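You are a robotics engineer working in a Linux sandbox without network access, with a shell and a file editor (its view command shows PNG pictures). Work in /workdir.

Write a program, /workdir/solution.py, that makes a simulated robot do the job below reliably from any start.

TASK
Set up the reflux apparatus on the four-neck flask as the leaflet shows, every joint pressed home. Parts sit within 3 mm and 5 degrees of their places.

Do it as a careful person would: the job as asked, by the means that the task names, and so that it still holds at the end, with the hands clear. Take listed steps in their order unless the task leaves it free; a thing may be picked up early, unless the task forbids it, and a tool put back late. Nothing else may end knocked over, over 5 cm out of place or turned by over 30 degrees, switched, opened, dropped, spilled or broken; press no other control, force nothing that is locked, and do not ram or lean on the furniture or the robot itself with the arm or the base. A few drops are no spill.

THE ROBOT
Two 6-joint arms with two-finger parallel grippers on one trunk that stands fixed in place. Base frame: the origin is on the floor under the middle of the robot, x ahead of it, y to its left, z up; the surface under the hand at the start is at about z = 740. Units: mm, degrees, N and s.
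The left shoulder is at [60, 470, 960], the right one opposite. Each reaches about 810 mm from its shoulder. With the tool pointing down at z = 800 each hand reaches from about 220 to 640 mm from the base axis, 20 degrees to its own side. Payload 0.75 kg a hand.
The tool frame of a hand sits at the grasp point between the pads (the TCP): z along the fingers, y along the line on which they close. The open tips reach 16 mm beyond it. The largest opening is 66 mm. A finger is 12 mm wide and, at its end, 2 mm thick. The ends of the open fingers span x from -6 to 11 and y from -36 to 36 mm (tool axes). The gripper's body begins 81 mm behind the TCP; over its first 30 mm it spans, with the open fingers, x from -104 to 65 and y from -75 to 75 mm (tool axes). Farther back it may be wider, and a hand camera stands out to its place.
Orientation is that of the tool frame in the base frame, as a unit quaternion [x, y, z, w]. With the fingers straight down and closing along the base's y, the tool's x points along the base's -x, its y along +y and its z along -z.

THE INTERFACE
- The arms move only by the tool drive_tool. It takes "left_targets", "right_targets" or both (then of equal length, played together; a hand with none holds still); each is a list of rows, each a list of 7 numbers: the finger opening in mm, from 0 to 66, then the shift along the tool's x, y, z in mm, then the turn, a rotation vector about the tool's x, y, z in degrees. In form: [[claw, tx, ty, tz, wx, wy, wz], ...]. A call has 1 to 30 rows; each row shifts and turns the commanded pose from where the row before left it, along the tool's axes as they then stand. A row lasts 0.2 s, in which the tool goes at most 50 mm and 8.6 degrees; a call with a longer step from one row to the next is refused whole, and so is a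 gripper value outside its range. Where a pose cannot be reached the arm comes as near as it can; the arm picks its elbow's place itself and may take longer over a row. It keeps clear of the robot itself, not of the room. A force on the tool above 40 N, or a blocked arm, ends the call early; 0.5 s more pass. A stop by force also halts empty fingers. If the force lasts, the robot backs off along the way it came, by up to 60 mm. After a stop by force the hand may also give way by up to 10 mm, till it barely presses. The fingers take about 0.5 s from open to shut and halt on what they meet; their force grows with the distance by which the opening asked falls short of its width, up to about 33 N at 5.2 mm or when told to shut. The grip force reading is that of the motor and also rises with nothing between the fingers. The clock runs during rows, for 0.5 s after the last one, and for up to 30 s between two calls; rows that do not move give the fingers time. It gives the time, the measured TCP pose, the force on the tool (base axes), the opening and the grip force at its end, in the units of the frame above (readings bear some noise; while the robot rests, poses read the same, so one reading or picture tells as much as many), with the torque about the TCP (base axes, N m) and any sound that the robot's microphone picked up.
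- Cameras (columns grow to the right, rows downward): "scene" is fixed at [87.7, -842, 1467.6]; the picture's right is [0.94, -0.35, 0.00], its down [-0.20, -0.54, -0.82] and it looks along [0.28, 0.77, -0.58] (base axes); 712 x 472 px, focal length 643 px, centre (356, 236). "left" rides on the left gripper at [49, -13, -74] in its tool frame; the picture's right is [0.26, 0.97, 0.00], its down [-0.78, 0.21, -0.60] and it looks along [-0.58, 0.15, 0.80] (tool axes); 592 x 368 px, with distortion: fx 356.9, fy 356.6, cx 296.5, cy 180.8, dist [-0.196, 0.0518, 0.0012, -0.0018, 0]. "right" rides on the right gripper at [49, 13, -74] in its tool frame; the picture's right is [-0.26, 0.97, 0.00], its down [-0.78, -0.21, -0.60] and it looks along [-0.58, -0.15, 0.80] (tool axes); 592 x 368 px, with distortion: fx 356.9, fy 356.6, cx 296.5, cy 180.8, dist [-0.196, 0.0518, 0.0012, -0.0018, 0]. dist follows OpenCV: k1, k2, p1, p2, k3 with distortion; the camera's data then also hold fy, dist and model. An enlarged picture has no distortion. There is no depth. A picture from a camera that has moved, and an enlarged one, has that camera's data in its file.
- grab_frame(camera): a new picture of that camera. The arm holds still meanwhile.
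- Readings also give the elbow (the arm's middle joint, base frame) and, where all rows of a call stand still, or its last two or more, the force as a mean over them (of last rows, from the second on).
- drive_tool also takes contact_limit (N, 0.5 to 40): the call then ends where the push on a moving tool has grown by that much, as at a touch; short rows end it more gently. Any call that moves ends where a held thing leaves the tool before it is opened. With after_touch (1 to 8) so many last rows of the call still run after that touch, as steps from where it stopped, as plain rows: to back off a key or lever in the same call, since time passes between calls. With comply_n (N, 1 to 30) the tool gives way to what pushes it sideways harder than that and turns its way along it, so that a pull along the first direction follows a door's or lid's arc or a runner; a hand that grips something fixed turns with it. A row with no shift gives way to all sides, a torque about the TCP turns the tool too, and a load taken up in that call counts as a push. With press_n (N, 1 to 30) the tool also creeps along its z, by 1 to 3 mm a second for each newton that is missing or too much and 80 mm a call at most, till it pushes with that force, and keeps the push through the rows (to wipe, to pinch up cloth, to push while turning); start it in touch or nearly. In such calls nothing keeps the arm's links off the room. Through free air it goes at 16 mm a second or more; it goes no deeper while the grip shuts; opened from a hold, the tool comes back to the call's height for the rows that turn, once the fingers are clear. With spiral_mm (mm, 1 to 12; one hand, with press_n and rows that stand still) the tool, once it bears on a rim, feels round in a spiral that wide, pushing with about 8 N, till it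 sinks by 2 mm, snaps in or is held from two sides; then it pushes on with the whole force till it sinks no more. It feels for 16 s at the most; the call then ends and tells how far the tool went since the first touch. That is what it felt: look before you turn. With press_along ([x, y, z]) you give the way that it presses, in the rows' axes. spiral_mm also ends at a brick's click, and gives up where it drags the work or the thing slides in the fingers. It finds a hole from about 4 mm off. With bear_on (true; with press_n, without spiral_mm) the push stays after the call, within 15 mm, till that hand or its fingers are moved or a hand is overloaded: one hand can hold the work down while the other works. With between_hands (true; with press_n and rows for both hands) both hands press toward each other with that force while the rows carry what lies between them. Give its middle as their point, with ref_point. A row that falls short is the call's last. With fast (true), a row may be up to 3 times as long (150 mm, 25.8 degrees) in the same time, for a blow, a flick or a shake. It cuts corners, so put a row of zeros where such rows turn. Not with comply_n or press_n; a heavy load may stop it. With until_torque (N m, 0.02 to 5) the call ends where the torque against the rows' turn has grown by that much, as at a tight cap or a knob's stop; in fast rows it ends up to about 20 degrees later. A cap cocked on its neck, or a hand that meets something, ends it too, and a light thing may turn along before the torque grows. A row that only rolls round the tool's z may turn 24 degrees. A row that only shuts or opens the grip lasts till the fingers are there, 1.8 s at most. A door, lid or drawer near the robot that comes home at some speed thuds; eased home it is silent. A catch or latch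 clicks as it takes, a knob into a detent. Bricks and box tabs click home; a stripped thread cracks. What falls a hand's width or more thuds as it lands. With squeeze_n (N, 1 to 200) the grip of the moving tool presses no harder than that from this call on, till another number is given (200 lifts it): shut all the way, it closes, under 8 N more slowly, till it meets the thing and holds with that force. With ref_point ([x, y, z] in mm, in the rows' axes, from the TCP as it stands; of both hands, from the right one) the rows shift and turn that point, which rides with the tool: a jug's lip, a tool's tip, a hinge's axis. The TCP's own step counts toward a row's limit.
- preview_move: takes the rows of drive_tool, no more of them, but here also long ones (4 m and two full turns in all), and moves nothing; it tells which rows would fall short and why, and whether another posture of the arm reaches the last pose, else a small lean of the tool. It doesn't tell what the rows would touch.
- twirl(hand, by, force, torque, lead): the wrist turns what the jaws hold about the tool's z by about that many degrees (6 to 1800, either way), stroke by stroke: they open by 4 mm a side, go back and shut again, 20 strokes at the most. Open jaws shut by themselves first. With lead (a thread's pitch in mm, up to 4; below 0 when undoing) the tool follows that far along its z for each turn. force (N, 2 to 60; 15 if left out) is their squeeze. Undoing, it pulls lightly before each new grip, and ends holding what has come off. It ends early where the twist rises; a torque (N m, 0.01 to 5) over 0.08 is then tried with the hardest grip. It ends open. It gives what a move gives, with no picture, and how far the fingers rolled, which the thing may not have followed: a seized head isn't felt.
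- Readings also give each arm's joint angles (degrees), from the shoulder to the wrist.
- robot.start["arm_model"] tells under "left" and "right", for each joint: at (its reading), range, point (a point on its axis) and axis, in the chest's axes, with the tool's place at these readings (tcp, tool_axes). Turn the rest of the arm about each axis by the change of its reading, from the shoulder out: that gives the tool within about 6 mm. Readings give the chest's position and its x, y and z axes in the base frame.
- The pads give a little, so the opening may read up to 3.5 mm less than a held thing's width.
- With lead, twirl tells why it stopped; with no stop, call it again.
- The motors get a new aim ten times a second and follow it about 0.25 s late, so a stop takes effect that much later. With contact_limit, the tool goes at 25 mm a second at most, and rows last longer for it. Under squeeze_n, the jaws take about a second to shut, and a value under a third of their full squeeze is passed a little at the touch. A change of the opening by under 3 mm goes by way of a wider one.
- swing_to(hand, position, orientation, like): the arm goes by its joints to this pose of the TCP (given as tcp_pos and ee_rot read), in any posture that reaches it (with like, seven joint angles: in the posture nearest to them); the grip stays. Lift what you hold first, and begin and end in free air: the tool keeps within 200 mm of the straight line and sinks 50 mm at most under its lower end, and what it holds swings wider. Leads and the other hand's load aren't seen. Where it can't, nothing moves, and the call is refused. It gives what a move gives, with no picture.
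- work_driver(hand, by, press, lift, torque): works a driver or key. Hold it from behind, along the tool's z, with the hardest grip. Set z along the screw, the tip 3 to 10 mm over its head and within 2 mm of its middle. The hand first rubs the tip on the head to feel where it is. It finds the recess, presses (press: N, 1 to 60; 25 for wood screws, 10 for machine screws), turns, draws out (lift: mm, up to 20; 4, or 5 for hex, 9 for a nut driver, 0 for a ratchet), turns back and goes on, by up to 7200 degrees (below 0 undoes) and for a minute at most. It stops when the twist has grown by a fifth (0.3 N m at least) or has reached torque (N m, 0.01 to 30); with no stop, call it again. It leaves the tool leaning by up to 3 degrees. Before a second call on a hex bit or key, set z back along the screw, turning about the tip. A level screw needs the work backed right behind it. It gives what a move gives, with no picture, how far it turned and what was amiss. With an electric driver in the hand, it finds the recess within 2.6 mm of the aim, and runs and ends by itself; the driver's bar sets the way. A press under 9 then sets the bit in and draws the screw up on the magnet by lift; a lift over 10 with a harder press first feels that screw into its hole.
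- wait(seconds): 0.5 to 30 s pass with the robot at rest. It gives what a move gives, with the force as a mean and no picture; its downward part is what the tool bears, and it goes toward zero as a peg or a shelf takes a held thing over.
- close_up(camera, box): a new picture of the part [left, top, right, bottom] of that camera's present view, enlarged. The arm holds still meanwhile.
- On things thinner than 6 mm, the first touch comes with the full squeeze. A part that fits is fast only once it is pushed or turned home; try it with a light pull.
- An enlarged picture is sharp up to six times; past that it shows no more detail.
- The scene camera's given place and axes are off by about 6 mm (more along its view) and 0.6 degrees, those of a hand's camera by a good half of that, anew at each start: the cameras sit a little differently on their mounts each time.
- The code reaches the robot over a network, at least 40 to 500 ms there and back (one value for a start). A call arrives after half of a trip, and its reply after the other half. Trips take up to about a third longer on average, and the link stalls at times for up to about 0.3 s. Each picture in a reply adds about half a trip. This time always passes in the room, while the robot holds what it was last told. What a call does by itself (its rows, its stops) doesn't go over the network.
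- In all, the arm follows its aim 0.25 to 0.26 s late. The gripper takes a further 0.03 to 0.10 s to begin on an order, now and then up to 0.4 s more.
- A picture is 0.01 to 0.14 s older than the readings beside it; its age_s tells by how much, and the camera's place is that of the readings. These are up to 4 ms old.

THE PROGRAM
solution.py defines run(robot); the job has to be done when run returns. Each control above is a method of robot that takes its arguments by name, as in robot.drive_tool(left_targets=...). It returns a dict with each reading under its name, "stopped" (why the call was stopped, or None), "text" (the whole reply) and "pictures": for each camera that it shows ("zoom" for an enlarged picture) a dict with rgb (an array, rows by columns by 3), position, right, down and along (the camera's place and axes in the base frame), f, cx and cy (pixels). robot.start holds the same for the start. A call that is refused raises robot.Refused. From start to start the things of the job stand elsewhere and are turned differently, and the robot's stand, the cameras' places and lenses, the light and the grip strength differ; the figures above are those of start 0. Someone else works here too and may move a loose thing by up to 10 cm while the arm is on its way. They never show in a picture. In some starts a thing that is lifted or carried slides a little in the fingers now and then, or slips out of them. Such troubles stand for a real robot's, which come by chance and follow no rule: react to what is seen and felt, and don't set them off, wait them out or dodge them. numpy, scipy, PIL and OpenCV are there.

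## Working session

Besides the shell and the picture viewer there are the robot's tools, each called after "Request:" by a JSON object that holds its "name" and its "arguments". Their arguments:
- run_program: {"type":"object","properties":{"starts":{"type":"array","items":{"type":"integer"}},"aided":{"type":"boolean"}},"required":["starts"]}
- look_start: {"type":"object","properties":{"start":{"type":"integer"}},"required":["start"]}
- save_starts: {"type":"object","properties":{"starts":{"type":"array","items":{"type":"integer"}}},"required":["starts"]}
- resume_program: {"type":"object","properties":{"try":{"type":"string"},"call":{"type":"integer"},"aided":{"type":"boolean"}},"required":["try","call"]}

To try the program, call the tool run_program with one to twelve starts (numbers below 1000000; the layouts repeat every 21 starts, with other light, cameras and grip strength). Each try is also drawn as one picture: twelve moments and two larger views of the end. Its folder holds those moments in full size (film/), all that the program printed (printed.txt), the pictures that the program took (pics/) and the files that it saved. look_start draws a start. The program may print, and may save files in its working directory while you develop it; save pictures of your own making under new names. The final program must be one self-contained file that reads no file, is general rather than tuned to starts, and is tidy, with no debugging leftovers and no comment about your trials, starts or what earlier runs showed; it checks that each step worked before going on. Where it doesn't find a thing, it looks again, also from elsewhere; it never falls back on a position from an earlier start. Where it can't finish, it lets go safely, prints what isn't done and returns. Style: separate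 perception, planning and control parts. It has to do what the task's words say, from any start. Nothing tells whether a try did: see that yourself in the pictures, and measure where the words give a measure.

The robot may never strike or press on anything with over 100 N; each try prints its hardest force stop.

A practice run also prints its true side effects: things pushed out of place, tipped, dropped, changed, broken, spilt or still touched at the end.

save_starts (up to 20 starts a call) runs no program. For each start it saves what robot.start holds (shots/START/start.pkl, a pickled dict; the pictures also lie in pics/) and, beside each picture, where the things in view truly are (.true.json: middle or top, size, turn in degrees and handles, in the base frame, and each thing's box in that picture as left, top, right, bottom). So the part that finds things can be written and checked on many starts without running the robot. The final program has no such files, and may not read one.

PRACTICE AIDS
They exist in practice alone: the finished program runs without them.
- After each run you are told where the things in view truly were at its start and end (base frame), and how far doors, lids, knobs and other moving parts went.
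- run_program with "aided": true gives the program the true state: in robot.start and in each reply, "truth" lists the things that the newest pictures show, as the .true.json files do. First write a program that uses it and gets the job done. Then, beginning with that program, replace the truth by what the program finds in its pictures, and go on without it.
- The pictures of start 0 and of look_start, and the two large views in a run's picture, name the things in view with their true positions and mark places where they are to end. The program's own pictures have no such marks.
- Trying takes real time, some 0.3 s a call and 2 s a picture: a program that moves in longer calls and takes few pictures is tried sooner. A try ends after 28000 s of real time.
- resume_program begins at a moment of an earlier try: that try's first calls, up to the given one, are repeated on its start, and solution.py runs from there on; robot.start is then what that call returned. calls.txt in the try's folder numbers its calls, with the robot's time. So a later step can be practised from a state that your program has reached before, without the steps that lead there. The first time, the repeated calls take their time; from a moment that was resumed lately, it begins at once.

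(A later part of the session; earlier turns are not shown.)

```bash
cd /workdir && cat src/35_world.py src/37_search.py src/38_watch.py
```

```text
# --------------------------------------------------------------------------
# Perception: where everything is
# --------------------------------------------------------------------------
@dataclass
class Evidence:
    """For a thing's pose: the marks that should show, that do, and that lie elsewhere;
    the points of its outline that should show, and those that lie on an edge."""
    due: int = 0
    shown: int = 0
    stray: int = 0
    outline: int = 0
    traced: float = 0.0

    def __add__(self, other):
        return Evidence(*np.add(astuple(self), astuple(other)))

    @property
    def fidelity(self):
        return (self.traced + 5) / (self.outline + 10)

    @property
    def merit(self):
        return self.fidelity + 0.3 * self.shown / max(self.due, 1)

    @property
    def confirms(self):
        if self.shown >= max(2, 0.3 * self.due, self.stray):
            return self.fidelity >= 0.5
        return self.fidelity > 0.66 and self.stray <= self.shown + 1

    @property
    def denies(self):
        return self.fidelity < 0.5 and self.shown < 0.3 * self.due and (self.due >= 4 or self.stray >= 2)

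    @property
    def refutes(self):
        return self.fidelity < 0.45 and self.shown < 0.3 * self.due and self.due >= 2


class World:
    """One joint estimate, with its covariance, of the arms' errors, the cameras' places and the things' poses.

    Each has a slot of six numbers. Those of a thing displace its anchor, which is a frame in base
    axes; in the tool's axes while a hand holds the thing; in the stand's axes once it is seated.
    """

    ARM_SPREADS = {'base': (5, 2.5, 1.2, 0.3, 0.35, 0.1), 'joints': (1, 0.6, 0.6, 2.7, 2.2, 2.7),
                   'camera': (2.8, 2.8, 4, 0.3, 0.3, 0.3)}
    SCENE_SPREAD = (5, 5, 9, 0.5, 0.5, 0.5)
    SHAKE = (0.3, 0.3, 0.3, 0.06, 0.06, 0.06)       # of one picture's viewpoint
    MISFIT = (0.2, 0.2, 0.2, 0.2, 0.2, 0.3)         # of a shape's fit in one picture
    PLAY = (0.25, 0.25, 0.4, 0.2, 0.2, 3)           # of a seated part about its seat
    MARK_ROUNDS = (1.5, 0.8, 0.4, 0.2, 0.1, 0)      # shares of the doubt within which marks are paired
    EDGE_ROUNDS = (2.0, 1.6, 1.2, 1.0)              # mm within which edges are sought

    def __init__(self, start):
        self.nominal = {hand: Kinematics(start, hand) for hand in HANDS}
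        keys = [*itertools.product(HANDS, self.ARM_SPREADS), 'scene', *SHAPES]
        self.slots = {key: np.arange(6 * i, 6 * i + 6) for i, key in enumerate(keys)}
        self.mean, self.covariance = np.zeros(6 * len(keys)), np.eye(6 * len(keys))
        self.cameras = {name: Picture(name, data).stated for name, data in start['pictures'].items()}
        for hand in HANDS:
            self.cameras[hand] = inverse(stated_tool(start, hand)) @ self.cameras[hand]
        self.restart()

    def restart(self):
        self.anchors, self.holders, self.seated, self.clutter = {}, {}, set(), Solids()
        self.spreads = np.ones(len(self.mean))
        self._reset('scene', self.SCENE_SPREAD)
        for hand, (kind, spread) in itertools.product(HANDS, self.ARM_SPREADS.items()):
            self._reset((hand, kind), spread)

    @property
    def estimate(self):
        return self.mean.copy(), self.covariance.copy()

    @estimate.setter
    def estimate(self, values):
        self.mean, self.covariance = (some.copy() for some in values)

    def widen(self):
        """Keeps the estimate but gives up the trust in it, so that the same views can be used again."""
        self.covariance = np.diag(self.spreads ** 2)

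    def _reset(self, key, spread):
        slot = self.slots[key]
        self.mean[slot] = self.covariance[slot] = self.covariance[:, slot] = 0
        self.spreads[slot], self.covariance[slot, slot] = spread, np.square(spread)

    def put(self, name, anchor, spread, holder=None):
        """Starts a thing's estimate afresh; the spread is in mm and degrees along its own axes."""
        self.anchors[name], self.holders[name] = anchor, holder
        self.seated.discard(name)
        self._reset(name, spread)

    def fasten(self, name, frame):
        """Makes a part that has snapped home one with the stand."""
        self.put(name, inverse(self.frame('stand')) @ frame, self.PLAY)
        self.seated.add(name)

    def loosen(self, key, spread, pivot=pose()):
        """Allows for a change by the spread: for a thing, along and about the axes of a pivot in its frame."""
        axes = pivot[:3, :3]
        move = np.block([[axes, np.radians(np.cross(pivot[:3, 3], axes.T).T)], [0 * axes, axes]]) * spread
        self.covariance[np.ix_(self.slots[key], self.slots[key])] += move @ move.T

    def forget(self, name):
        self.anchors.pop(name, None)
        self.holders.pop(name, None)
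        self.seated.discard(name)

    def _values(self, key, state):
        return (self.mean if state is None else state)[..., self.slots[key]]

    def kinematics(self, hand, state=None):
        return self.nominal[hand].corrected(self._values((hand, 'base'), state), self._values((hand, 'joints'), state))

    def mount(self, hand, state=None):
        return displaced(self.cameras[hand], self._values((hand, 'camera'), state))

    def eye(self, camera, postures, state=None):
        if camera == 'scene':
            return displaced(self.cameras[camera], self._values(camera, state))
        return self.kinematics(camera, state).forward(postures[camera]) @ self.mount(camera, state)

    def local(self, name, state=None):
        """A thing's frame in the axes of its anchor; a round part's turn about its axis is left alone."""
        return displaced(self.anchors[name], self._values(name, state) * (1, 1, 1, 1, 1, name in FACINGS or name in FURNITURE))

    def frame(self, name, postures=None, state=None):
        hand, local = self.holders[name], self.local(name, state)
        if name in self.seated:
            return self.local('stand', state) @ local
        return self.kinematics(hand, state).forward(postures[hand]) @ local if hand else local

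    def doubt(self, function):
        """The covariance of a function of the state."""
        values = function(self.mean + 0.01 * np.eye(len(self.mean) + 1)[:, 1:])
        slopes = 100 * (values[1:] - values[0])
        return slopes.T @ self.covariance @ slopes

    def solids(self, postures, without=()):
        return sum((SHAPES[name].solids.at(self.frame(name, postures)) for name in self.anchors if name not in without),
                   self.clutter)

    def screens(self, camera, postures, openings, without=()):
        """Whatever can hide something from a camera."""
        solids = self.solids(postures, without)
        for hand in HANDS:
            kinematics, q = self.kinematics(hand), postures[hand]
            solids += (finger_solids if hand == camera else gripper_solids)(hand, openings[hand]).at(kinematics.forward(q))
            solids += link_solids(kinematics, q)
        return solids

    def _sightings(self, views, names, state):
        """Each view with each thing, the thing's pose in the camera, and that pose's slopes by the state."""
        states = state + 0.01 * np.eye(len(state) + 1)[:, 1:]
        for i, view in enumerate(views):
            shake = states[:, len(self.mean) + 6 * i:][:, :6]
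            eyes = displaced(self.eye(view.picture.camera, view.postures, states), shake)
            for name in names:
                if view.picture.shows(carry(inverse(eyes[0]) @ self.frame(name, view.postures, state),
                                            SHAPES[name].mark_points), -40).any():
                    relative = inverse(eyes) @ self.frame(name, view.postures, states)
                    step = 100 * (inverse(relative[0]) @ relative[1:] - np.eye(4))
                    slopes = np.c_[step[:, :3, 3], np.degrees(step[:, [2, 0, 1], [1, 2, 0]])].T
                    yield (i, name), eyes[0], relative[0], slopes

    def _pull(self, lines, relative):
        """The normal equations by which lines displace a thing, weakened by the misfit."""
        seen, normals = carry(relative, lines[:, :3]), lines[:, 3:5]
        offsets = (normals * seen[:, :2]).sum(1) / seen[:, 2]
        push = np.c_[normals, -offsets] / seen[:, 2:] @ relative[:3, :3]
        slopes = np.c_[push, np.radians(np.cross(lines[:, :3], push))]
        weighted = slopes.T * lines[:, 6]
        normal = weighted @ slopes
        weaken = np.linalg.inv(np.eye(6) + normal * np.square(self.MISFIT))
        return weaken @ normal, weaken @ weighted @ (lines[:, 5] - offsets)

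    @staticmethod
    def _mark_doubts(shape, covariance):
        """By how many mm a thing's marks may lie off, for a covariance of its pose."""
        levers = np.radians(np.cross(np.eye(3), shape.mark_points[:, None]))
        slopes = np.concatenate([np.broadcast_to(np.eye(3), levers.shape), levers], 1)
        return np.sqrt(np.einsum('nik,ij,njk->n', slopes, covariance, slopes))

    def _outline(self, view, eye, name, relative):
        screens = self.screens(view.picture.camera, view.postures, view.openings)
        return visible_outline(view.picture, eye, SHAPES[name], eye @ relative, screens)

    def _grope(self, name, views, state, spread, normal):
        """The change of a thing's estimate, within a spread, that lays its outline best on the views' edges."""
        maps, slot, rng = [], self.slots[name], np.random.default_rng(0)
        for (i, _), eye, relative, slopes in self._sightings(views, [name], state):
            outline = self._outline(views[i], eye, name, relative)
            if len(outline[0]) > 5:
                maps.append((EdgeMap(views[i].picture, relative, *outline), slopes[:, slot].T))
        changes, axes = np.zeros((1, 6)), np.linalg.cholesky(spread).T
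        for slack, width in ((1.2, 1.6), (0.8, 0.5), (0.6, 0.2), (0.5, 0.08)):
            scatter = rng.normal(size=(1500, 6)) @ axes * width * rng.uniform(0.3, 1, (1500, 1))
            changes = np.r_[changes, changes[rng.integers(len(changes), size=len(scatter))] + scatter]
            merits = sum(edges.merits(changes @ slopes, slack) for edges, slopes in maps)
            merits = merits / 3 - 3 * np.log1p(((changes @ normal) * changes).sum(1) / 6)
            changes = changes[np.argsort(-merits)[:25]]
        return changes[0]

    def absorb(self, views, edges=True, names=None, sought=None):
        """Corrects the estimate by the marks, and then by the edges, that these views show."""
        prior = np.r_[self.mean, np.zeros(6 * len(views))]
        covariance = block_diag(self.covariance, np.diag(np.tile(np.square(self.SHAKE), len(views))))
        information, state, doubts, outlines = np.linalg.inv(covariance), prior.copy(), {}, {}
        for share, reach in [(share, 0) for share in self.MARK_ROUNDS] + [(0, r) for r in self.EDGE_ROUNDS * edges]:
            normal, pull = information.copy(), information @ (prior - state)
            for key, eye, relative, slopes in self._sightings(views, names or self.anchors, state):
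                view, name, shape = views[key[0]], key[1], SHAPES[key[1]]
                if key not in doubts:
                    doubts[key] = self._mark_doubts(shape, slopes @ covariance @ slopes.T)
                lines = view.marks.of(shape).lines(shape, relative, share * doubts[key])
                marked = len(lines) and name != 'leaflet'
                if reach and (marked or self.holders[name] or name in ('stand', sought, *self.seated)):
                    if key not in outlines:
                        outlines[key] = self._outline(view, eye, name, relative)
                    if len(outlines[key][0]):
                        lines = np.r_[lines, edge_lines(view.picture, relative, *outlines[key], reach)]
                weight, force = self._pull(lines, relative)
                normal += slopes.T @ (weight + weight.T) / 2 @ slopes
                pull += slopes.T @ force
            state += np.linalg.solve(normal, pull)
            self.mean = state[:len(self.mean)].copy()
            if sought and share == reach == 0:
                block = np.ix_(self.slots[sought], self.slots[sought])
                state[self.slots[sought]] += self._grope(sought, views, state, np.linalg.inv(information[block]), normal[block])
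                self.mean = state[:len(self.mean)].copy()
        covariance = np.linalg.inv(normal)[:len(self.mean), :len(self.mean)]
        self.covariance = (covariance + covariance.T) / 2

    def fit(self, name, views):
        """Corrects one thing alone, by views from which all else has been learnt before."""
        trial, slot = copy.copy(self), self.slots[name]
        trial.absorb(views, names=[name], sought=name)
        self.mean[slot], self.covariance[np.ix_(slot, slot)] = trial.mean[slot], trial.covariance[np.ix_(slot, slot)]

    def vagueness(self, name):
        """By how many mm a thing's marks may lie off, as seen from the stand."""
        def points(states):
            return carry(inverse(self.local('stand', states)) @ self.local(name, states), SHAPES[name].mark_points)

        return np.sqrt(np.diag(self.doubt(lambda states: points(states).reshape(len(states), -1))).max())

    def turn_doubt(self, name, postures):
        """By how many degrees a part's turn about its axis is in doubt, as seen from the stand."""
        def turns(states):
            frames = inverse(self.local('stand', states)) @ self.frame(name, postures, states)
            return heading((inverse(frames[0]) @ frames)[:, None, :3, 0])

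        return np.sqrt(self.doubt(turns)[0, 0])

    def evidence(self, name, view):
        """What a view says for and against a thing's being where it is thought to be."""
        shape, picture, frame = SHAPES[name], view.picture, self.frame(name, view.postures)
        eye = self.eye(picture.camera, view.postures)
        relative, marks = inverse(eye) @ frame, view.marks.of(shape)
        seen = carry(relative, shape.mark_points)
        if not picture.shows(seen, -40).any():
            return Evidence()
        due = picture.shows(seen, 6) & (marks.focal > MarkFinder.COARSEST * seen[:, 2])
        screens = self.screens(picture.camera, view.postures, view.openings, without=[name])
        due &= in_sight(carry(frame, shape.mark_points), eye[:3, 3], screens, clear=3)
        shown = marks.merits(shape, relative, 1.0).max(1, initial=0) > 0.17
        apart, scale = marks.misses(shape, relative)
        stray = ((apart < 130 * scale) & (marks.scores > 0.6)).any(1) & ~shown & (name in PARTS)
        outline = visible_outline(picture, eye, shape, frame, screens + shape.solids.at(frame))
        clarity = trace(picture, relative, *outline, 0.6)[1] if len(outline[0]) and scale.max() > 0.7 else ()
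        return Evidence((due | shown).sum(), shown.sum(), stray.sum(), len(clarity), np.sum(clarity))
class Search:
    """Finds things anew from the marks in some views."""

    def __init__(self, world, views):
        self.world, self.views = world, views
        self.eyes = [world.eye(view.picture.camera, view.postures) for view in views]

    def _sights(self, label):
        """The eyes, directions and scores of all sights of a label."""
        rows = [np.zeros((0, 7))]
        for view, eye in zip(self.views, self.eyes):
            directions, scores = view.marks.sights(label, eye)
            rows.append(np.c_[np.tile(eye[:3, 3], (len(scores), 1)), directions, scores])
        rows = np.concatenate(rows)
        rows = rows[np.argsort(-rows[:, 6])[:80]]
        return rows[:, :3], rows[:, 3:6], rows[:, 6]

    @staticmethod
    def _distinct(points, scores, apart, most):
        kept = []
        for i in np.argsort(-scores):
            x, y, z = points[i]
            if 150 < x < 800 and abs(y) < 900 and TABLE - 25 < z < 1400 and len(kept) < most:
                kept += [i] * all(norm(points[i] - points[j]) > apart for j in kept)
        return points[kept]

    def at_height(self, label, height, most=8):
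        """Where sights of a label come down to a height."""
        eyes, directions, scores = self._sights(label)
        ways = (height - eyes[:, 2]) / np.minimum(directions[:, 2], -1e-3)
        return self._distinct(eyes + ways[:, None] * directions, scores * (ways > 0), 6, most)

    def crossings(self, label, slack, apart=6, most=5):
        """Where sights of a label from different eyes meet."""
        eyes, directions, scores = self._sights(label)
        a, b = np.triu_indices(len(eyes), 1)
        normals, between = np.cross(directions[a], directions[b]), eyes[b] - eyes[a]
        sines = np.maximum(norm(normals), 1e-6)
        ways = (np.cross(between, directions[b]) * normals).sum(1) / sines ** 2
        misses = (between * normals).sum(1) / sines
        points = eyes[a] + ways[:, None] * directions[a] + unit(normals) * misses[:, None] / 2
        good = (sines > 0.12) & (ways > 50) & (np.abs(misses) < 2 * slack + 2)
        points = points[good]
        passes = norm(np.cross(points[:, None] - eyes, directions)) / (slack + 1)
        return self._distinct(points, (scores / (1 + passes ** 2)).sum(1) + sines[good], apart, most)

    def _standing_frames(self, shape):
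        places = [self.at_height(label, TABLE + point[2]) for label, point in zip(shape.mark_labels, shape.mark_points)]
        for (here, a), (there, b) in itertools.combinations(zip(places, shape.mark_points), 2):
            length = norm((b - a)[:2])
            for first, second in itertools.product(here, there):
                if length > 45 and abs(norm((second - first)[:2]) - length) < 6 + 0.1 * length:
                    turn = about(2, heading(second - first) - heading(b - a))
                    yield pose(turn, (first + second - turn @ (a + b)) / 2)
        for here, a in zip(places, shape.mark_points) if shape.name == 'leaflet' else ():
            yield from pose(place=here - a)

    def _free_frames(self, shape, slack):
        central = [(self.crossings(label, slack), point[2]) for label, point in
                   zip(shape.mark_labels, shape.mark_points) if not point[:2].any()]
        rolls = np.arange(0, 360, 15) if shape.name in FACINGS else [0]
        for (here, a), (there, b) in itertools.combinations(central, 2):
            for first, second in itertools.product(here, there):
                if abs(norm(second - first) - abs(b - a)) < 3 + 2 * slack:
                    frame = frame_along((first + second) / 2, (second - first) * np.sign(b - a))
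                    yield from lifted(frame, -(a + b) / 2) @ pose(about(2, rolls))

    def candidates(self, name, slack, least=2.0):
        """Distinct frames that a thing's marks support, the best first."""
        shape = SHAPES[name]
        frames = np.reshape([*(self._free_frames(shape, slack) if name in PARTS else self._standing_frames(shape))], (-1, 4, 4))
        if name != 'stand':
            aside = np.abs(frames[:, 1, 3] - self.world.frame('stand')[1, 3])
            frames = frames[(aside < 210) & (frames[:, 0, 0] > 0.98) if name == 'leaflet' else aside < 520]
        support = sum(np.concatenate([view.marks.of(shape).merits(shape, inverse(eye) @ some, slack).max(2, initial=0).sum(1)
                                      for some in np.array_split(frames, len(frames) // 100 + 1)])
                      for view, eye in zip(self.views, self.eyes)) if len(frames) else np.zeros(0)
        ends, kept = carry(frames, shape.mark_points[:2]), []
        for i in np.argsort(-support):
            if support[i] > least and len(kept) < 3:
                kept += [i] * all(norm(ends[i] - ends[j]).max() > 12 for j in kept)
        return frames[kept]

    def hints(self, name):
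        """Places at which single sights suggest a thing."""
        places = [self.at_height(label, TABLE + 0.7 * point[2] + 5, 2)
                  for label, point in zip(SHAPES[name].mark_labels, SHAPES[name].mark_points)]
        places = np.concatenate(places)
        return self._distinct(places, (norm(places[:, None] - places) < 80).sum(1), 100, 3)

    def clutter(self, postures):
        """Solids for the things nearby that are not of the job."""
        known, solids = self.world.solids(postures), Solids()
        tray = [(place, 88, 15) for place in self.at_height(LABELS.index('tray'), TABLE + 14)]
        others = [(place, 42, max(place[2] - TABLE, 15)) for place in self.crossings(LABELS.index('clutter'), 5, 25, 14)]
        for place, radius, height in tray + others:
            if height < 100 and known.distance(place, far=80) > 55:
                solids += Solids(upright(*place[:2], TABLE + height, 0), (radius, -1, height, 0, 0))
        return solids
class Watch:
    """Takes pictures, and keeps the world's estimate in step with them."""

    SCALE = 2.3                                 # pixels for each mm that an enlarged picture should have
    CREEP = (0.03, 0.03, 0.03, 0.06, 0.06, 0.06)    # degrees by which the joints' errors differ between postures
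    FOUND = {True: (4, 4, 4, 4, 4, 12), False: (6, 6, 0.5, 0.1, 0.1, 3)}    # spread of a part, or of furniture

    def __init__(self, body):
        start = body.robot.start
        self.body, self.world, self.finder = body, World(start), MarkFinder()
        self.lenses = {camera: Picture(camera, data) for camera, data in start['pictures'].items()}

    @property
    def postures(self):
        return {hand: arm.q for hand, arm in self.body.arms.items()}

    def _view(self, picture):
        openings = {hand: arm.width for hand, arm in self.body.arms.items()}
        return View(picture, self.finder.find(picture), self.postures, openings)

    def first_views(self):
        return [self._view(picture) for picture in self.lenses.values()]

    def _box(self, camera, points, margin):
        """The part of a camera's view that holds the points and is worth enlarging, or None."""
        lens, seen = self.lenses[camera], carry(inverse(self.world.eye(camera, self.postures)), points)
        pixels, scale = np.clip(lens.pixels(seen), 0, lens.size), lens.focal[0] / max(seen[:, 2].mean(), 1)
        zoom = min(*lens.size / (np.ptp(pixels, axis=0) + 2 * margin * scale), self.SCALE / scale, 6)
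        half = lens.size / zoom / 2
        middle = np.clip((pixels.min(0) + pixels.max(0)) / 2, half, lens.size - half)
        return [float(edge) for edge in (*middle - half, *middle + half)] if zoom > 1.25 else None

    def take(self, camera, points=None, margin=30.0):
        """A view from a camera, enlarged about the points if any are given."""
        box = None if points is None else self._box(camera, points, margin)
        if box:
            return self._view(Picture(camera, self.body.call('close_up', camera=camera, box=box)['pictures']['zoom']))
        return self._view(Picture(camera, self.body.call('grab_frame', camera=camera)['pictures'][camera]))

    def marks_of(self, *names):
        return np.concatenate([carry(self.world.frame(name, self.postures), SHAPES[name].mark_points) for name in names])

    def overview(self):
        """Enlarged views of the whole work place from the scene camera."""
        middle = self.world.frame('stand')[1, 3] if 'stand' in self.world.anchors else -50
        bands = [np.transpose(combinations((260, 600), middle + np.array(span), (TABLE, TABLE + 150)))
                 for span in ((-330, -100), (-130, 100), (80, 380))]
        return [self.take('scene', corners, 0) for corners in bands]

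    def absorb(self, views, sought=None):
        for hand in HANDS:
            self.world.loosen((hand, 'joints'), self.CREEP)
        self.world.absorb(views, sought=sought)

    def evidence(self, name, views):
        return sum((self.world.evidence(name, view) for view in views), Evidence())

    def settles(self, name, views):
        """Whether the views leave no doubt about where a thing is."""
        if name not in self.world.anchors:
            return False
        each = [self.world.evidence(name, view) for view in views]
        total, telling = sum(each, Evidence()), sum(some.shown >= 2 and some.fidelity > 0.6 for some in each)
        return name in FURNITURE or (telling >= 2 and total.shown > 0.45 * total.due and self.world.vagueness(name) < 1.5)

    def _place(self, name, frame, slack):
        self.world.put(name, frame, np.array(self.FOUND[name in PARTS]) * (slack / 4) ** 0.7)

    def recognise(self, name, views):
        """Places a thing afresh by the views, or else forgets it."""
        frames = [*Search(self.world, views).candidates(name, 3.0, least=1.0)]
        if name in PARTS:
            frames += [frame @ pose(about(0, 180), PARTS[name].length * UP) for frame in frames[:2]]
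        if name in self.world.anchors:
            frames.insert(1, self.world.frame(name))
        best, merit = None, 0.0
        for frame in frames:
            self._place(name, frame, 3.0)
            self.world.fit(name, views)
            evidence = self.evidence(name, views)
            if evidence.confirms and evidence.merit > merit:
                best, merit = (frame, self.world.estimate), evidence.merit
            if merit > 0.92:
                break
        self.world.forget(name)
        if best:
            self._place(name, best[0], 3.0)
            self.world.estimate = best[1]

    def take_stock(self, views):
        """Starts the estimate afresh from views of the whole work place, whose cameras are still in doubt."""
        world = self.world
        world.restart()
        for names, slack, edges in ((['stand'], 16.0, False), (SHAPES, 8.0, False), (SHAPES, 4.0, True)):
            world.widen()
            for name in names:
                for frame in Search(world, views).candidates(name, slack)[:1] if name not in world.anchors else ():
                    self._place(name, frame, slack)
            if 'stand' not in world.anchors:
                return
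            world.absorb(views, edges)
            for name in [name for name in world.anchors if name != 'stand' and not self.evidence(name, views).confirms]:
                world.forget(name)
        for name in [name for name in SHAPES if name not in world.anchors]:
            self.recognise(name, views)
        world.clutter = Search(world, views).clutter(self.postures)
```

```bash
cd /workdir && cat src/40_space.py src/45_grasps.py
```

```text
# --------------------------------------------------------------------------
# Planning: paths, grasps, viewpoints and places
# --------------------------------------------------------------------------
class Space:
    """How far one arm, with its opening and its load, stays from everything else."""

    FAR = 40.0
    LEAST_ROOM = 6.0
    SINGULAR = 12.0
    NEAREST_LOAD = 235.0

    def __init__(self, kinematics, hand, obstacles, opening, load=None):
        self.kinematics, self.obstacles = kinematics, obstacles
        balls = hand_balls(hand, opening)
        self.bulky = balls[balls[:, 2] < -70][:-3]
        self.load = np.zeros((0, 4)) if load is None else load
        self.centres = np.r_[balls[:, :3], self.load[:, :3]]
        self.radii = np.r_[balls[:, 3] + balls[:, 4], self.load[:, 3]]

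    def _free(self, centres, radii):
        return self.obstacles.distance(centres, radii, self.FAR).min(-1)

    def hand_clearance(self, tool):
        return self._free(carry(tool, self.centres), self.radii)

    def arm_clearance(self, q):
        """Of the links from the room, and of the hand from its own arm; negative past a joint's end."""
        room = self.kinematics.room(q)
        tool, links, radius = link_balls(self.kinematics, np.nan_to_num(q))
        own = np.r_[self.bulky[:, :4], self.load]
        apart = norm(carry(tool, own[:, :3])[..., None, :] - links[..., None, 1:, :]) - own[:, 3:] - radius
        behind = carry(tool, self.centres[[0, -1]])[..., 0].min(-1) - 40
        free = np.minimum.reduce([self._free(links, radius + 12), 5 * apart.min((-1, -2)), behind])
        return np.where(room > self.LEAST_ROOM, free, -50.0)

    def clearance(self, q):
        return np.minimum(self.arm_clearance(q), self.hand_clearance(self.kinematics.forward(np.nan_to_num(q))))

    def steady(self, q):
        """Whether postures keep away from a stretched wrist, where small moves need large turns."""
        return np.abs(np.nan_to_num(q[..., 4])) > self.SINGULAR + 4


class Router:
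    """Grows two trees of postures toward each other, then cuts the path short."""

    REACH = np.array([7.0, 7.0, 6.0, 3.0, 3.5, 1.5])    # mm of travel for each degree
    CROSSING = np.array([0.7, 0.7, 0.7, 2.5, 0, 0])     # how slow other joints must be where the wrist passes straight

    def __init__(self, space, start, goal, berth):
        self.space, self.ends, self.berth = space, np.array([start, goal]), berth
        self.slack = np.clip(space.clearance(self.ends), -15, berth ** 2 / 40) - 1
        self.places = self._landmarks(self.ends)
        self.least_bend = min(space.SINGULAR, np.abs(self.ends[:, 4]).min() - 1)

    def _landmarks(self, q):
        return carry(self.space.kinematics.forward(q), [(0, 0, 0), (-90, 0, -110), (0, 70, -80)])

    def _length(self, step):
        return norm(step * self.REACH)

    def _clear_share(self, a, b):
        """The share of the way from a to b that keeps its distance, which grows away from the ends."""
        count = int(self._length(b - a) / 14) + 1
        q = a + (b - a) * np.arange(1, count + 1)[:, None] / count
        away = norm(self._landmarks(q)[:, None] - self.places).max(-1)
        fine = self.space.clearance(q) >= np.minimum((self.slack + self.berth * away / 140).min(1), self.berth)
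        bent = np.abs(q[:, 4]) > self.least_bend
        if (np.abs(b - a) * self.CROSSING).max() > abs(b[4] - a[4]):
            fine &= bent
        if len(self.space.load):
            loads = carry(self.space.kinematics.forward(np.r_[self.ends, q]), self.space.load[:, :3].mean(0))
            fine &= loads[2:, 0] > min(self.space.NEAREST_LOAD + 40, loads[:2, 0].min() - 10)
        halts = np.nonzero((np.logical_and.accumulate(fine) & bent)[:count if fine.all() else max(0, fine.argmin() - 1)])[0]
        return (halts.max(initial=-1) + 1) / count

    def _sample(self, rng):
        share = rng.random()
        spread = rng.choice([0.25, 0.6, 1.2]) * np.array([25, 25, 25, 40, 40, 50])
        q = self.ends[0] + share * (self.ends[1] - self.ends[0]) + spread * rng.normal(size=6) - [0, 8, 4, 0, 0, 0]
        if self.ends[0, 4] * self.ends[1, 4] > 0 and self.berth > 20:
            q[4] = np.copysign(q[4], self.ends[0, 4])
        return q

    def _grow(self, tree, target):
        nearest = min(tree, key=lambda path: self._length(path[-1] - target))
        share = self._clear_share(nearest[-1], target)
        if share > 0:
            tree.append(nearest + [nearest[-1] + share * (target - nearest[-1])])
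        return share

    def search(self, rng, tries):
        if self._clear_share(*self.ends) == 1:
            return list(self.ends)
        trees = [[[self.ends[0]]], [[self.ends[1]]]]
        for turn in range(tries):
            first, second = trees[turn % 2], trees[1 - turn % 2]
            if self._grow(first, self._sample(rng)) > 0 and self._grow(second, first[-1][-1]) == 1:
                return self._shorten(trees[0][-1] + trees[1][-1][-2::-1], rng)
        return None

    def _shorten(self, path, rng):
        for _ in range(30):
            if len(path) < 3:
                break
            i, j = sorted(rng.choice(len(path) - 1, 2, replace=False))
            a, b = (path[k] + share * (path[k + 1] - path[k]) for k, share in zip((i, j), rng.random(2)))
            if abs(a[4]) > self.least_bend and self._clear_share(a, b) == 1:
                path = path[:i + 1] + [a, b] + path[j + 1:]
        k = 1
        while k < len(path) - 1:
            if self._clear_share(path[k - 1], path[k + 1]) == 1:
                del path[k]
            else:
                k += 1
        return path
NO_WAY = -1000.0
BACK = 45.0         # mm that a hand comes straight in, and goes straight out
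HOVER = 18.0        # mm between a part's tip and its socket before it goes in


@dataclass
class Grasps:
    """Ways to hold a part. Those of one kind differ only by a turn about the part's axis."""
    holds: np.ndarray       # the tool's pose in the part's frame
    widths: np.ndarray
    merits: np.ndarray
    kinds: np.ndarray

    def __getitem__(self, index):
        return Grasps(self.holds[index], self.widths[index], self.merits[index], self.kinds[index])

    @classmethod
    def repeated(cls, hold, width, count):
        return cls(np.tile(hold, (count, 1, 1)), np.full(count, width), np.zeros(count), np.zeros(count, int))


@cache
def grasps_of(name, fine=False):
    """All grasps across a part's axis: by height, by slant to the axis, by depth in the fingers and by turn."""
    shape, rows = PARTS[name], []
    slants = np.arange(10, 171, 10) if fine else np.array([20, 40, 55, 70, 90, 115, 140])
    for low, high, radius in shape.grips:
        heights = np.arange(high, low + 3, -2.5) if high - low < 20 else np.arange(high - 6, low + 3, -12)
        height, slant, depth = combinations(heights, np.r_[0, slants, -slants, 180], (7, 11.5))
        cosine, sine = np.cos(np.radians(slant)), np.abs(np.sin(np.radians(slant)))
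        down, up = (np.minimum((16 + way * np.sign(cosine) * depth) / (np.abs(cosine) + 1e-6), 6 / (sine + 1e-6))
                    for way in (-1, 1))
        contact = np.minimum(height + up, high) - np.maximum(height - down, low)
        merit = np.minimum(contact, 14) / 9 - np.abs(height - shape.middle) / 150 - 0.7 * (depth > 10)
        merit += 0.3 * ((slant > -100) & (slant < 30)) + np.minimum(high - height + down, 20) / 12 - 1
        rows.append(np.c_[height, slant, depth, np.full(len(height), 2 * radius), merit][contact > 6.5])
    rows = np.concatenate(rows)
    kinds, turns = combinations(np.arange(len(rows)), np.arange(0, 360, 7.5 if fine else 15))
    height, slant, depth, widths, merits = rows[kinds].T
    holds = lifted(upright(0, 0, height, turns) @ pose(about(1, 180 - slant)), -depth)
    grasps = Grasps(holds, widths, merits, kinds)
    return grasps[hand_gaps('right', holds[:, None], widths + 4, shape.solids, 2).min((1, 2)) > -0.3]


@dataclass
class Reach:
    """How an arm takes a part from a place, or brings it there."""
    hand: str
    frame: np.ndarray       # of the part in that place
    hold: np.ndarray
    width: float
    opening: float
    posture: np.ndarray
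    lift: np.ndarray        # the straight move that frees the part from the place
    merit: float
    host: str = 'stand'     # the thing that the place belongs to
    direct: bool = False    # whether the same hold brings the part home


@dataclass
class Options:
    """Grasps of a part in places, rated for one hand."""
    hand: str
    frames: np.ndarray
    grasps: Grasps
    lift: np.ndarray
    merits: np.ndarray
    postures: np.ndarray
    openings: np.ndarray

    @property
    def possible(self):
        return self.merits > NO_WAY / 2

    def reach(self, i, more=0.0):
        return Reach(self.hand, self.frames[i], self.grasps.holds[i], self.grasps.widths[i], self.openings[i],
                     self.postures[i], self.lift, self.merits[i] + more)

    def best(self, more=0.0):
        total = self.merits + more
        if total.max(initial=NO_WAY) < NO_WAY / 2:
            return None
        return self.reach(total.argmax(), (total - self.merits)[total.argmax()])


class Assessor:
    """Rates grasps for one hand: coming in open, and going out shut along a lift."""

    SPARES = (26, 13)       # mm by which the fingers open wider than what they hold

    def __init__(self, kinematics, hand, q, obstacles, slack=0.0):
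        self.kinematics, self.hand, self.q, self.obstacles, self.slack = kinematics, hand, q, obstacles, slack
        self.tips = hand_balls(hand, 0)[:, 2] > -10

    def _roughly_free(self, tools):
        bulk = np.array([(0, 62, -83, 24), (0, -62, -83, 24), (-98, 0, -111, 36), (-5, 0, -172, 42), (48, 0, -82, 15)])
        return self.obstacles.distance(carry(tools, bulk[:, :3]), bulk[:, 3], 1).min(1) + self.slack > 0

    def _comfort(self, ways, openings):
        gaps = hand_gaps(self.hand, ways, openings, self.obstacles, 13).min(1)
        near, far = gaps[:, self.tips].min(1) + self.slack / 3, gaps[:, ~self.tips].min(1) + self.slack
        return np.where(np.minimum(near, far) > 0.3, 2 * np.sqrt(np.clip(near / 4.5, 0, 1)) + np.clip(far / 12, 0, 1), NO_WAY)

    def _arm_merits(self, ways):
        """For the better of both wrist postures along ways of the tool: its merit, and its start."""
        kinematics = self.kinematics
        paths = kinematics.nearest(ways[:, None], kinematics.postures(ways[:, 0])[:, :, None])
        bent = np.nan_to_num(paths[..., 4] * np.sign(paths[..., :1, 4])) - Space.SINGULAR - 4
        ease = np.minimum(kinematics.room(paths) - Space.LEAST_ROOM, bent).min(-1)
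        links, space = np.full(ease.shape, -1.0), Space(kinematics, self.hand, self.obstacles, Arm.WIDEST)
        links[ease > 0] = space.arm_clearance(paths[ease > 0][:, [0, 3, 6]]).min(-1)
        travel = norm(np.nan_to_num(paths[:, :, 0]) - self.q) / 400
        merits = np.where(links > 0, np.minimum(links / 20, 1) + np.minimum(ease / 15, 1) - travel, NO_WAY)
        return merits.max(1), paths[np.arange(len(ways)), merits.argmax(1), 0]

    def options(self, name, frames, grasps, lift):
        frames, count = np.broadcast_to(frames, grasps.holds.shape), len(grasps.holds)
        options = Options(self.hand, frames, grasps, lift, np.full(count, NO_WAY), np.zeros((count, 6)), np.zeros(count))
        tools = frames @ grasps.holds
        chosen = np.nonzero(self.kinematics.room(self.kinematics.postures(tools)).max(1) > Space.LEAST_ROOM)[0]
        chosen = chosen[self._roughly_free(tools[chosen])]
        ways = np.stack([tools[chosen], *(lifted(tools[chosen], -share * BACK) for share in (0.3, 0.65, 1)),
                         *(shifted(tools[chosen], share * lift) for share in (0.3, 0.65, 1))], 1)
        merits, options.postures[chosen] = self._arm_merits(ways)
        good = merits > NO_WAY / 2
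        merits[good] += self._comfort(ways[good][:, [0, 4, 5, 6]], grasps.widths[chosen[good]])
        good = merits > NO_WAY / 2
        behind = hand_gaps(self.hand, lifted(tools[chosen[good]], -1.8 * BACK)[:, None], grasps.widths[chosen[good]], self.obstacles, 15)
        merits[good] += behind.min((1, 2)) / 15 - 1
        for spare in self.SPARES:
            good = (merits > NO_WAY / 2) & (options.merits[chosen] < merits + 3 + spare / 40)
            some, opening = chosen[good], grasps.widths[chosen[good]] + spare
            merit = merits[good] + self._comfort(ways[good, :4], opening) + spare / 40
            own = hand_gaps(self.hand, inverse(frames[some])[:, None] @ ways[good, :3], opening, PARTS[name].solids, 2)
            better = (merit > np.maximum(options.merits[some], NO_WAY / 2)) & (own.min((1, 2)) + self.slack > 1.5)
            options.merits[some[better]], options.openings[some[better]] = merit[better], opening[better]
        return options


def shared_gaps(hand, hold, width, grasps):
    """The gaps that the other hand, taking these grasps, keeps from this one as it holds and leaves."""
    least = Assessor.SPARES[1]
    balls = [(lifted(hold, -back), hand_balls(hand, width + spare)) for back, spare in ((0, 0), (0, least), (BACK / 3, least))]
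    giver = sum((Solids.balls(b[:, :3], b[:, 3] + b[:, 4]).at(frame) for frame, b in balls), Solids())
    gaps = hand_gaps(other(hand), grasps.holds[:, None], grasps.widths, giver, 10).min((1, 2))
    ways = np.stack([lifted(grasps.holds[gaps > 2], -back) for back in (0, BACK / 3, BACK)], 1)
    coming = hand_gaps(other(hand), ways, grasps.widths[gaps > 2] + least, giver, 10).min((1, 2))
    gaps[gaps > 2] = np.minimum(gaps[gaps > 2], coming)
    return gaps
```

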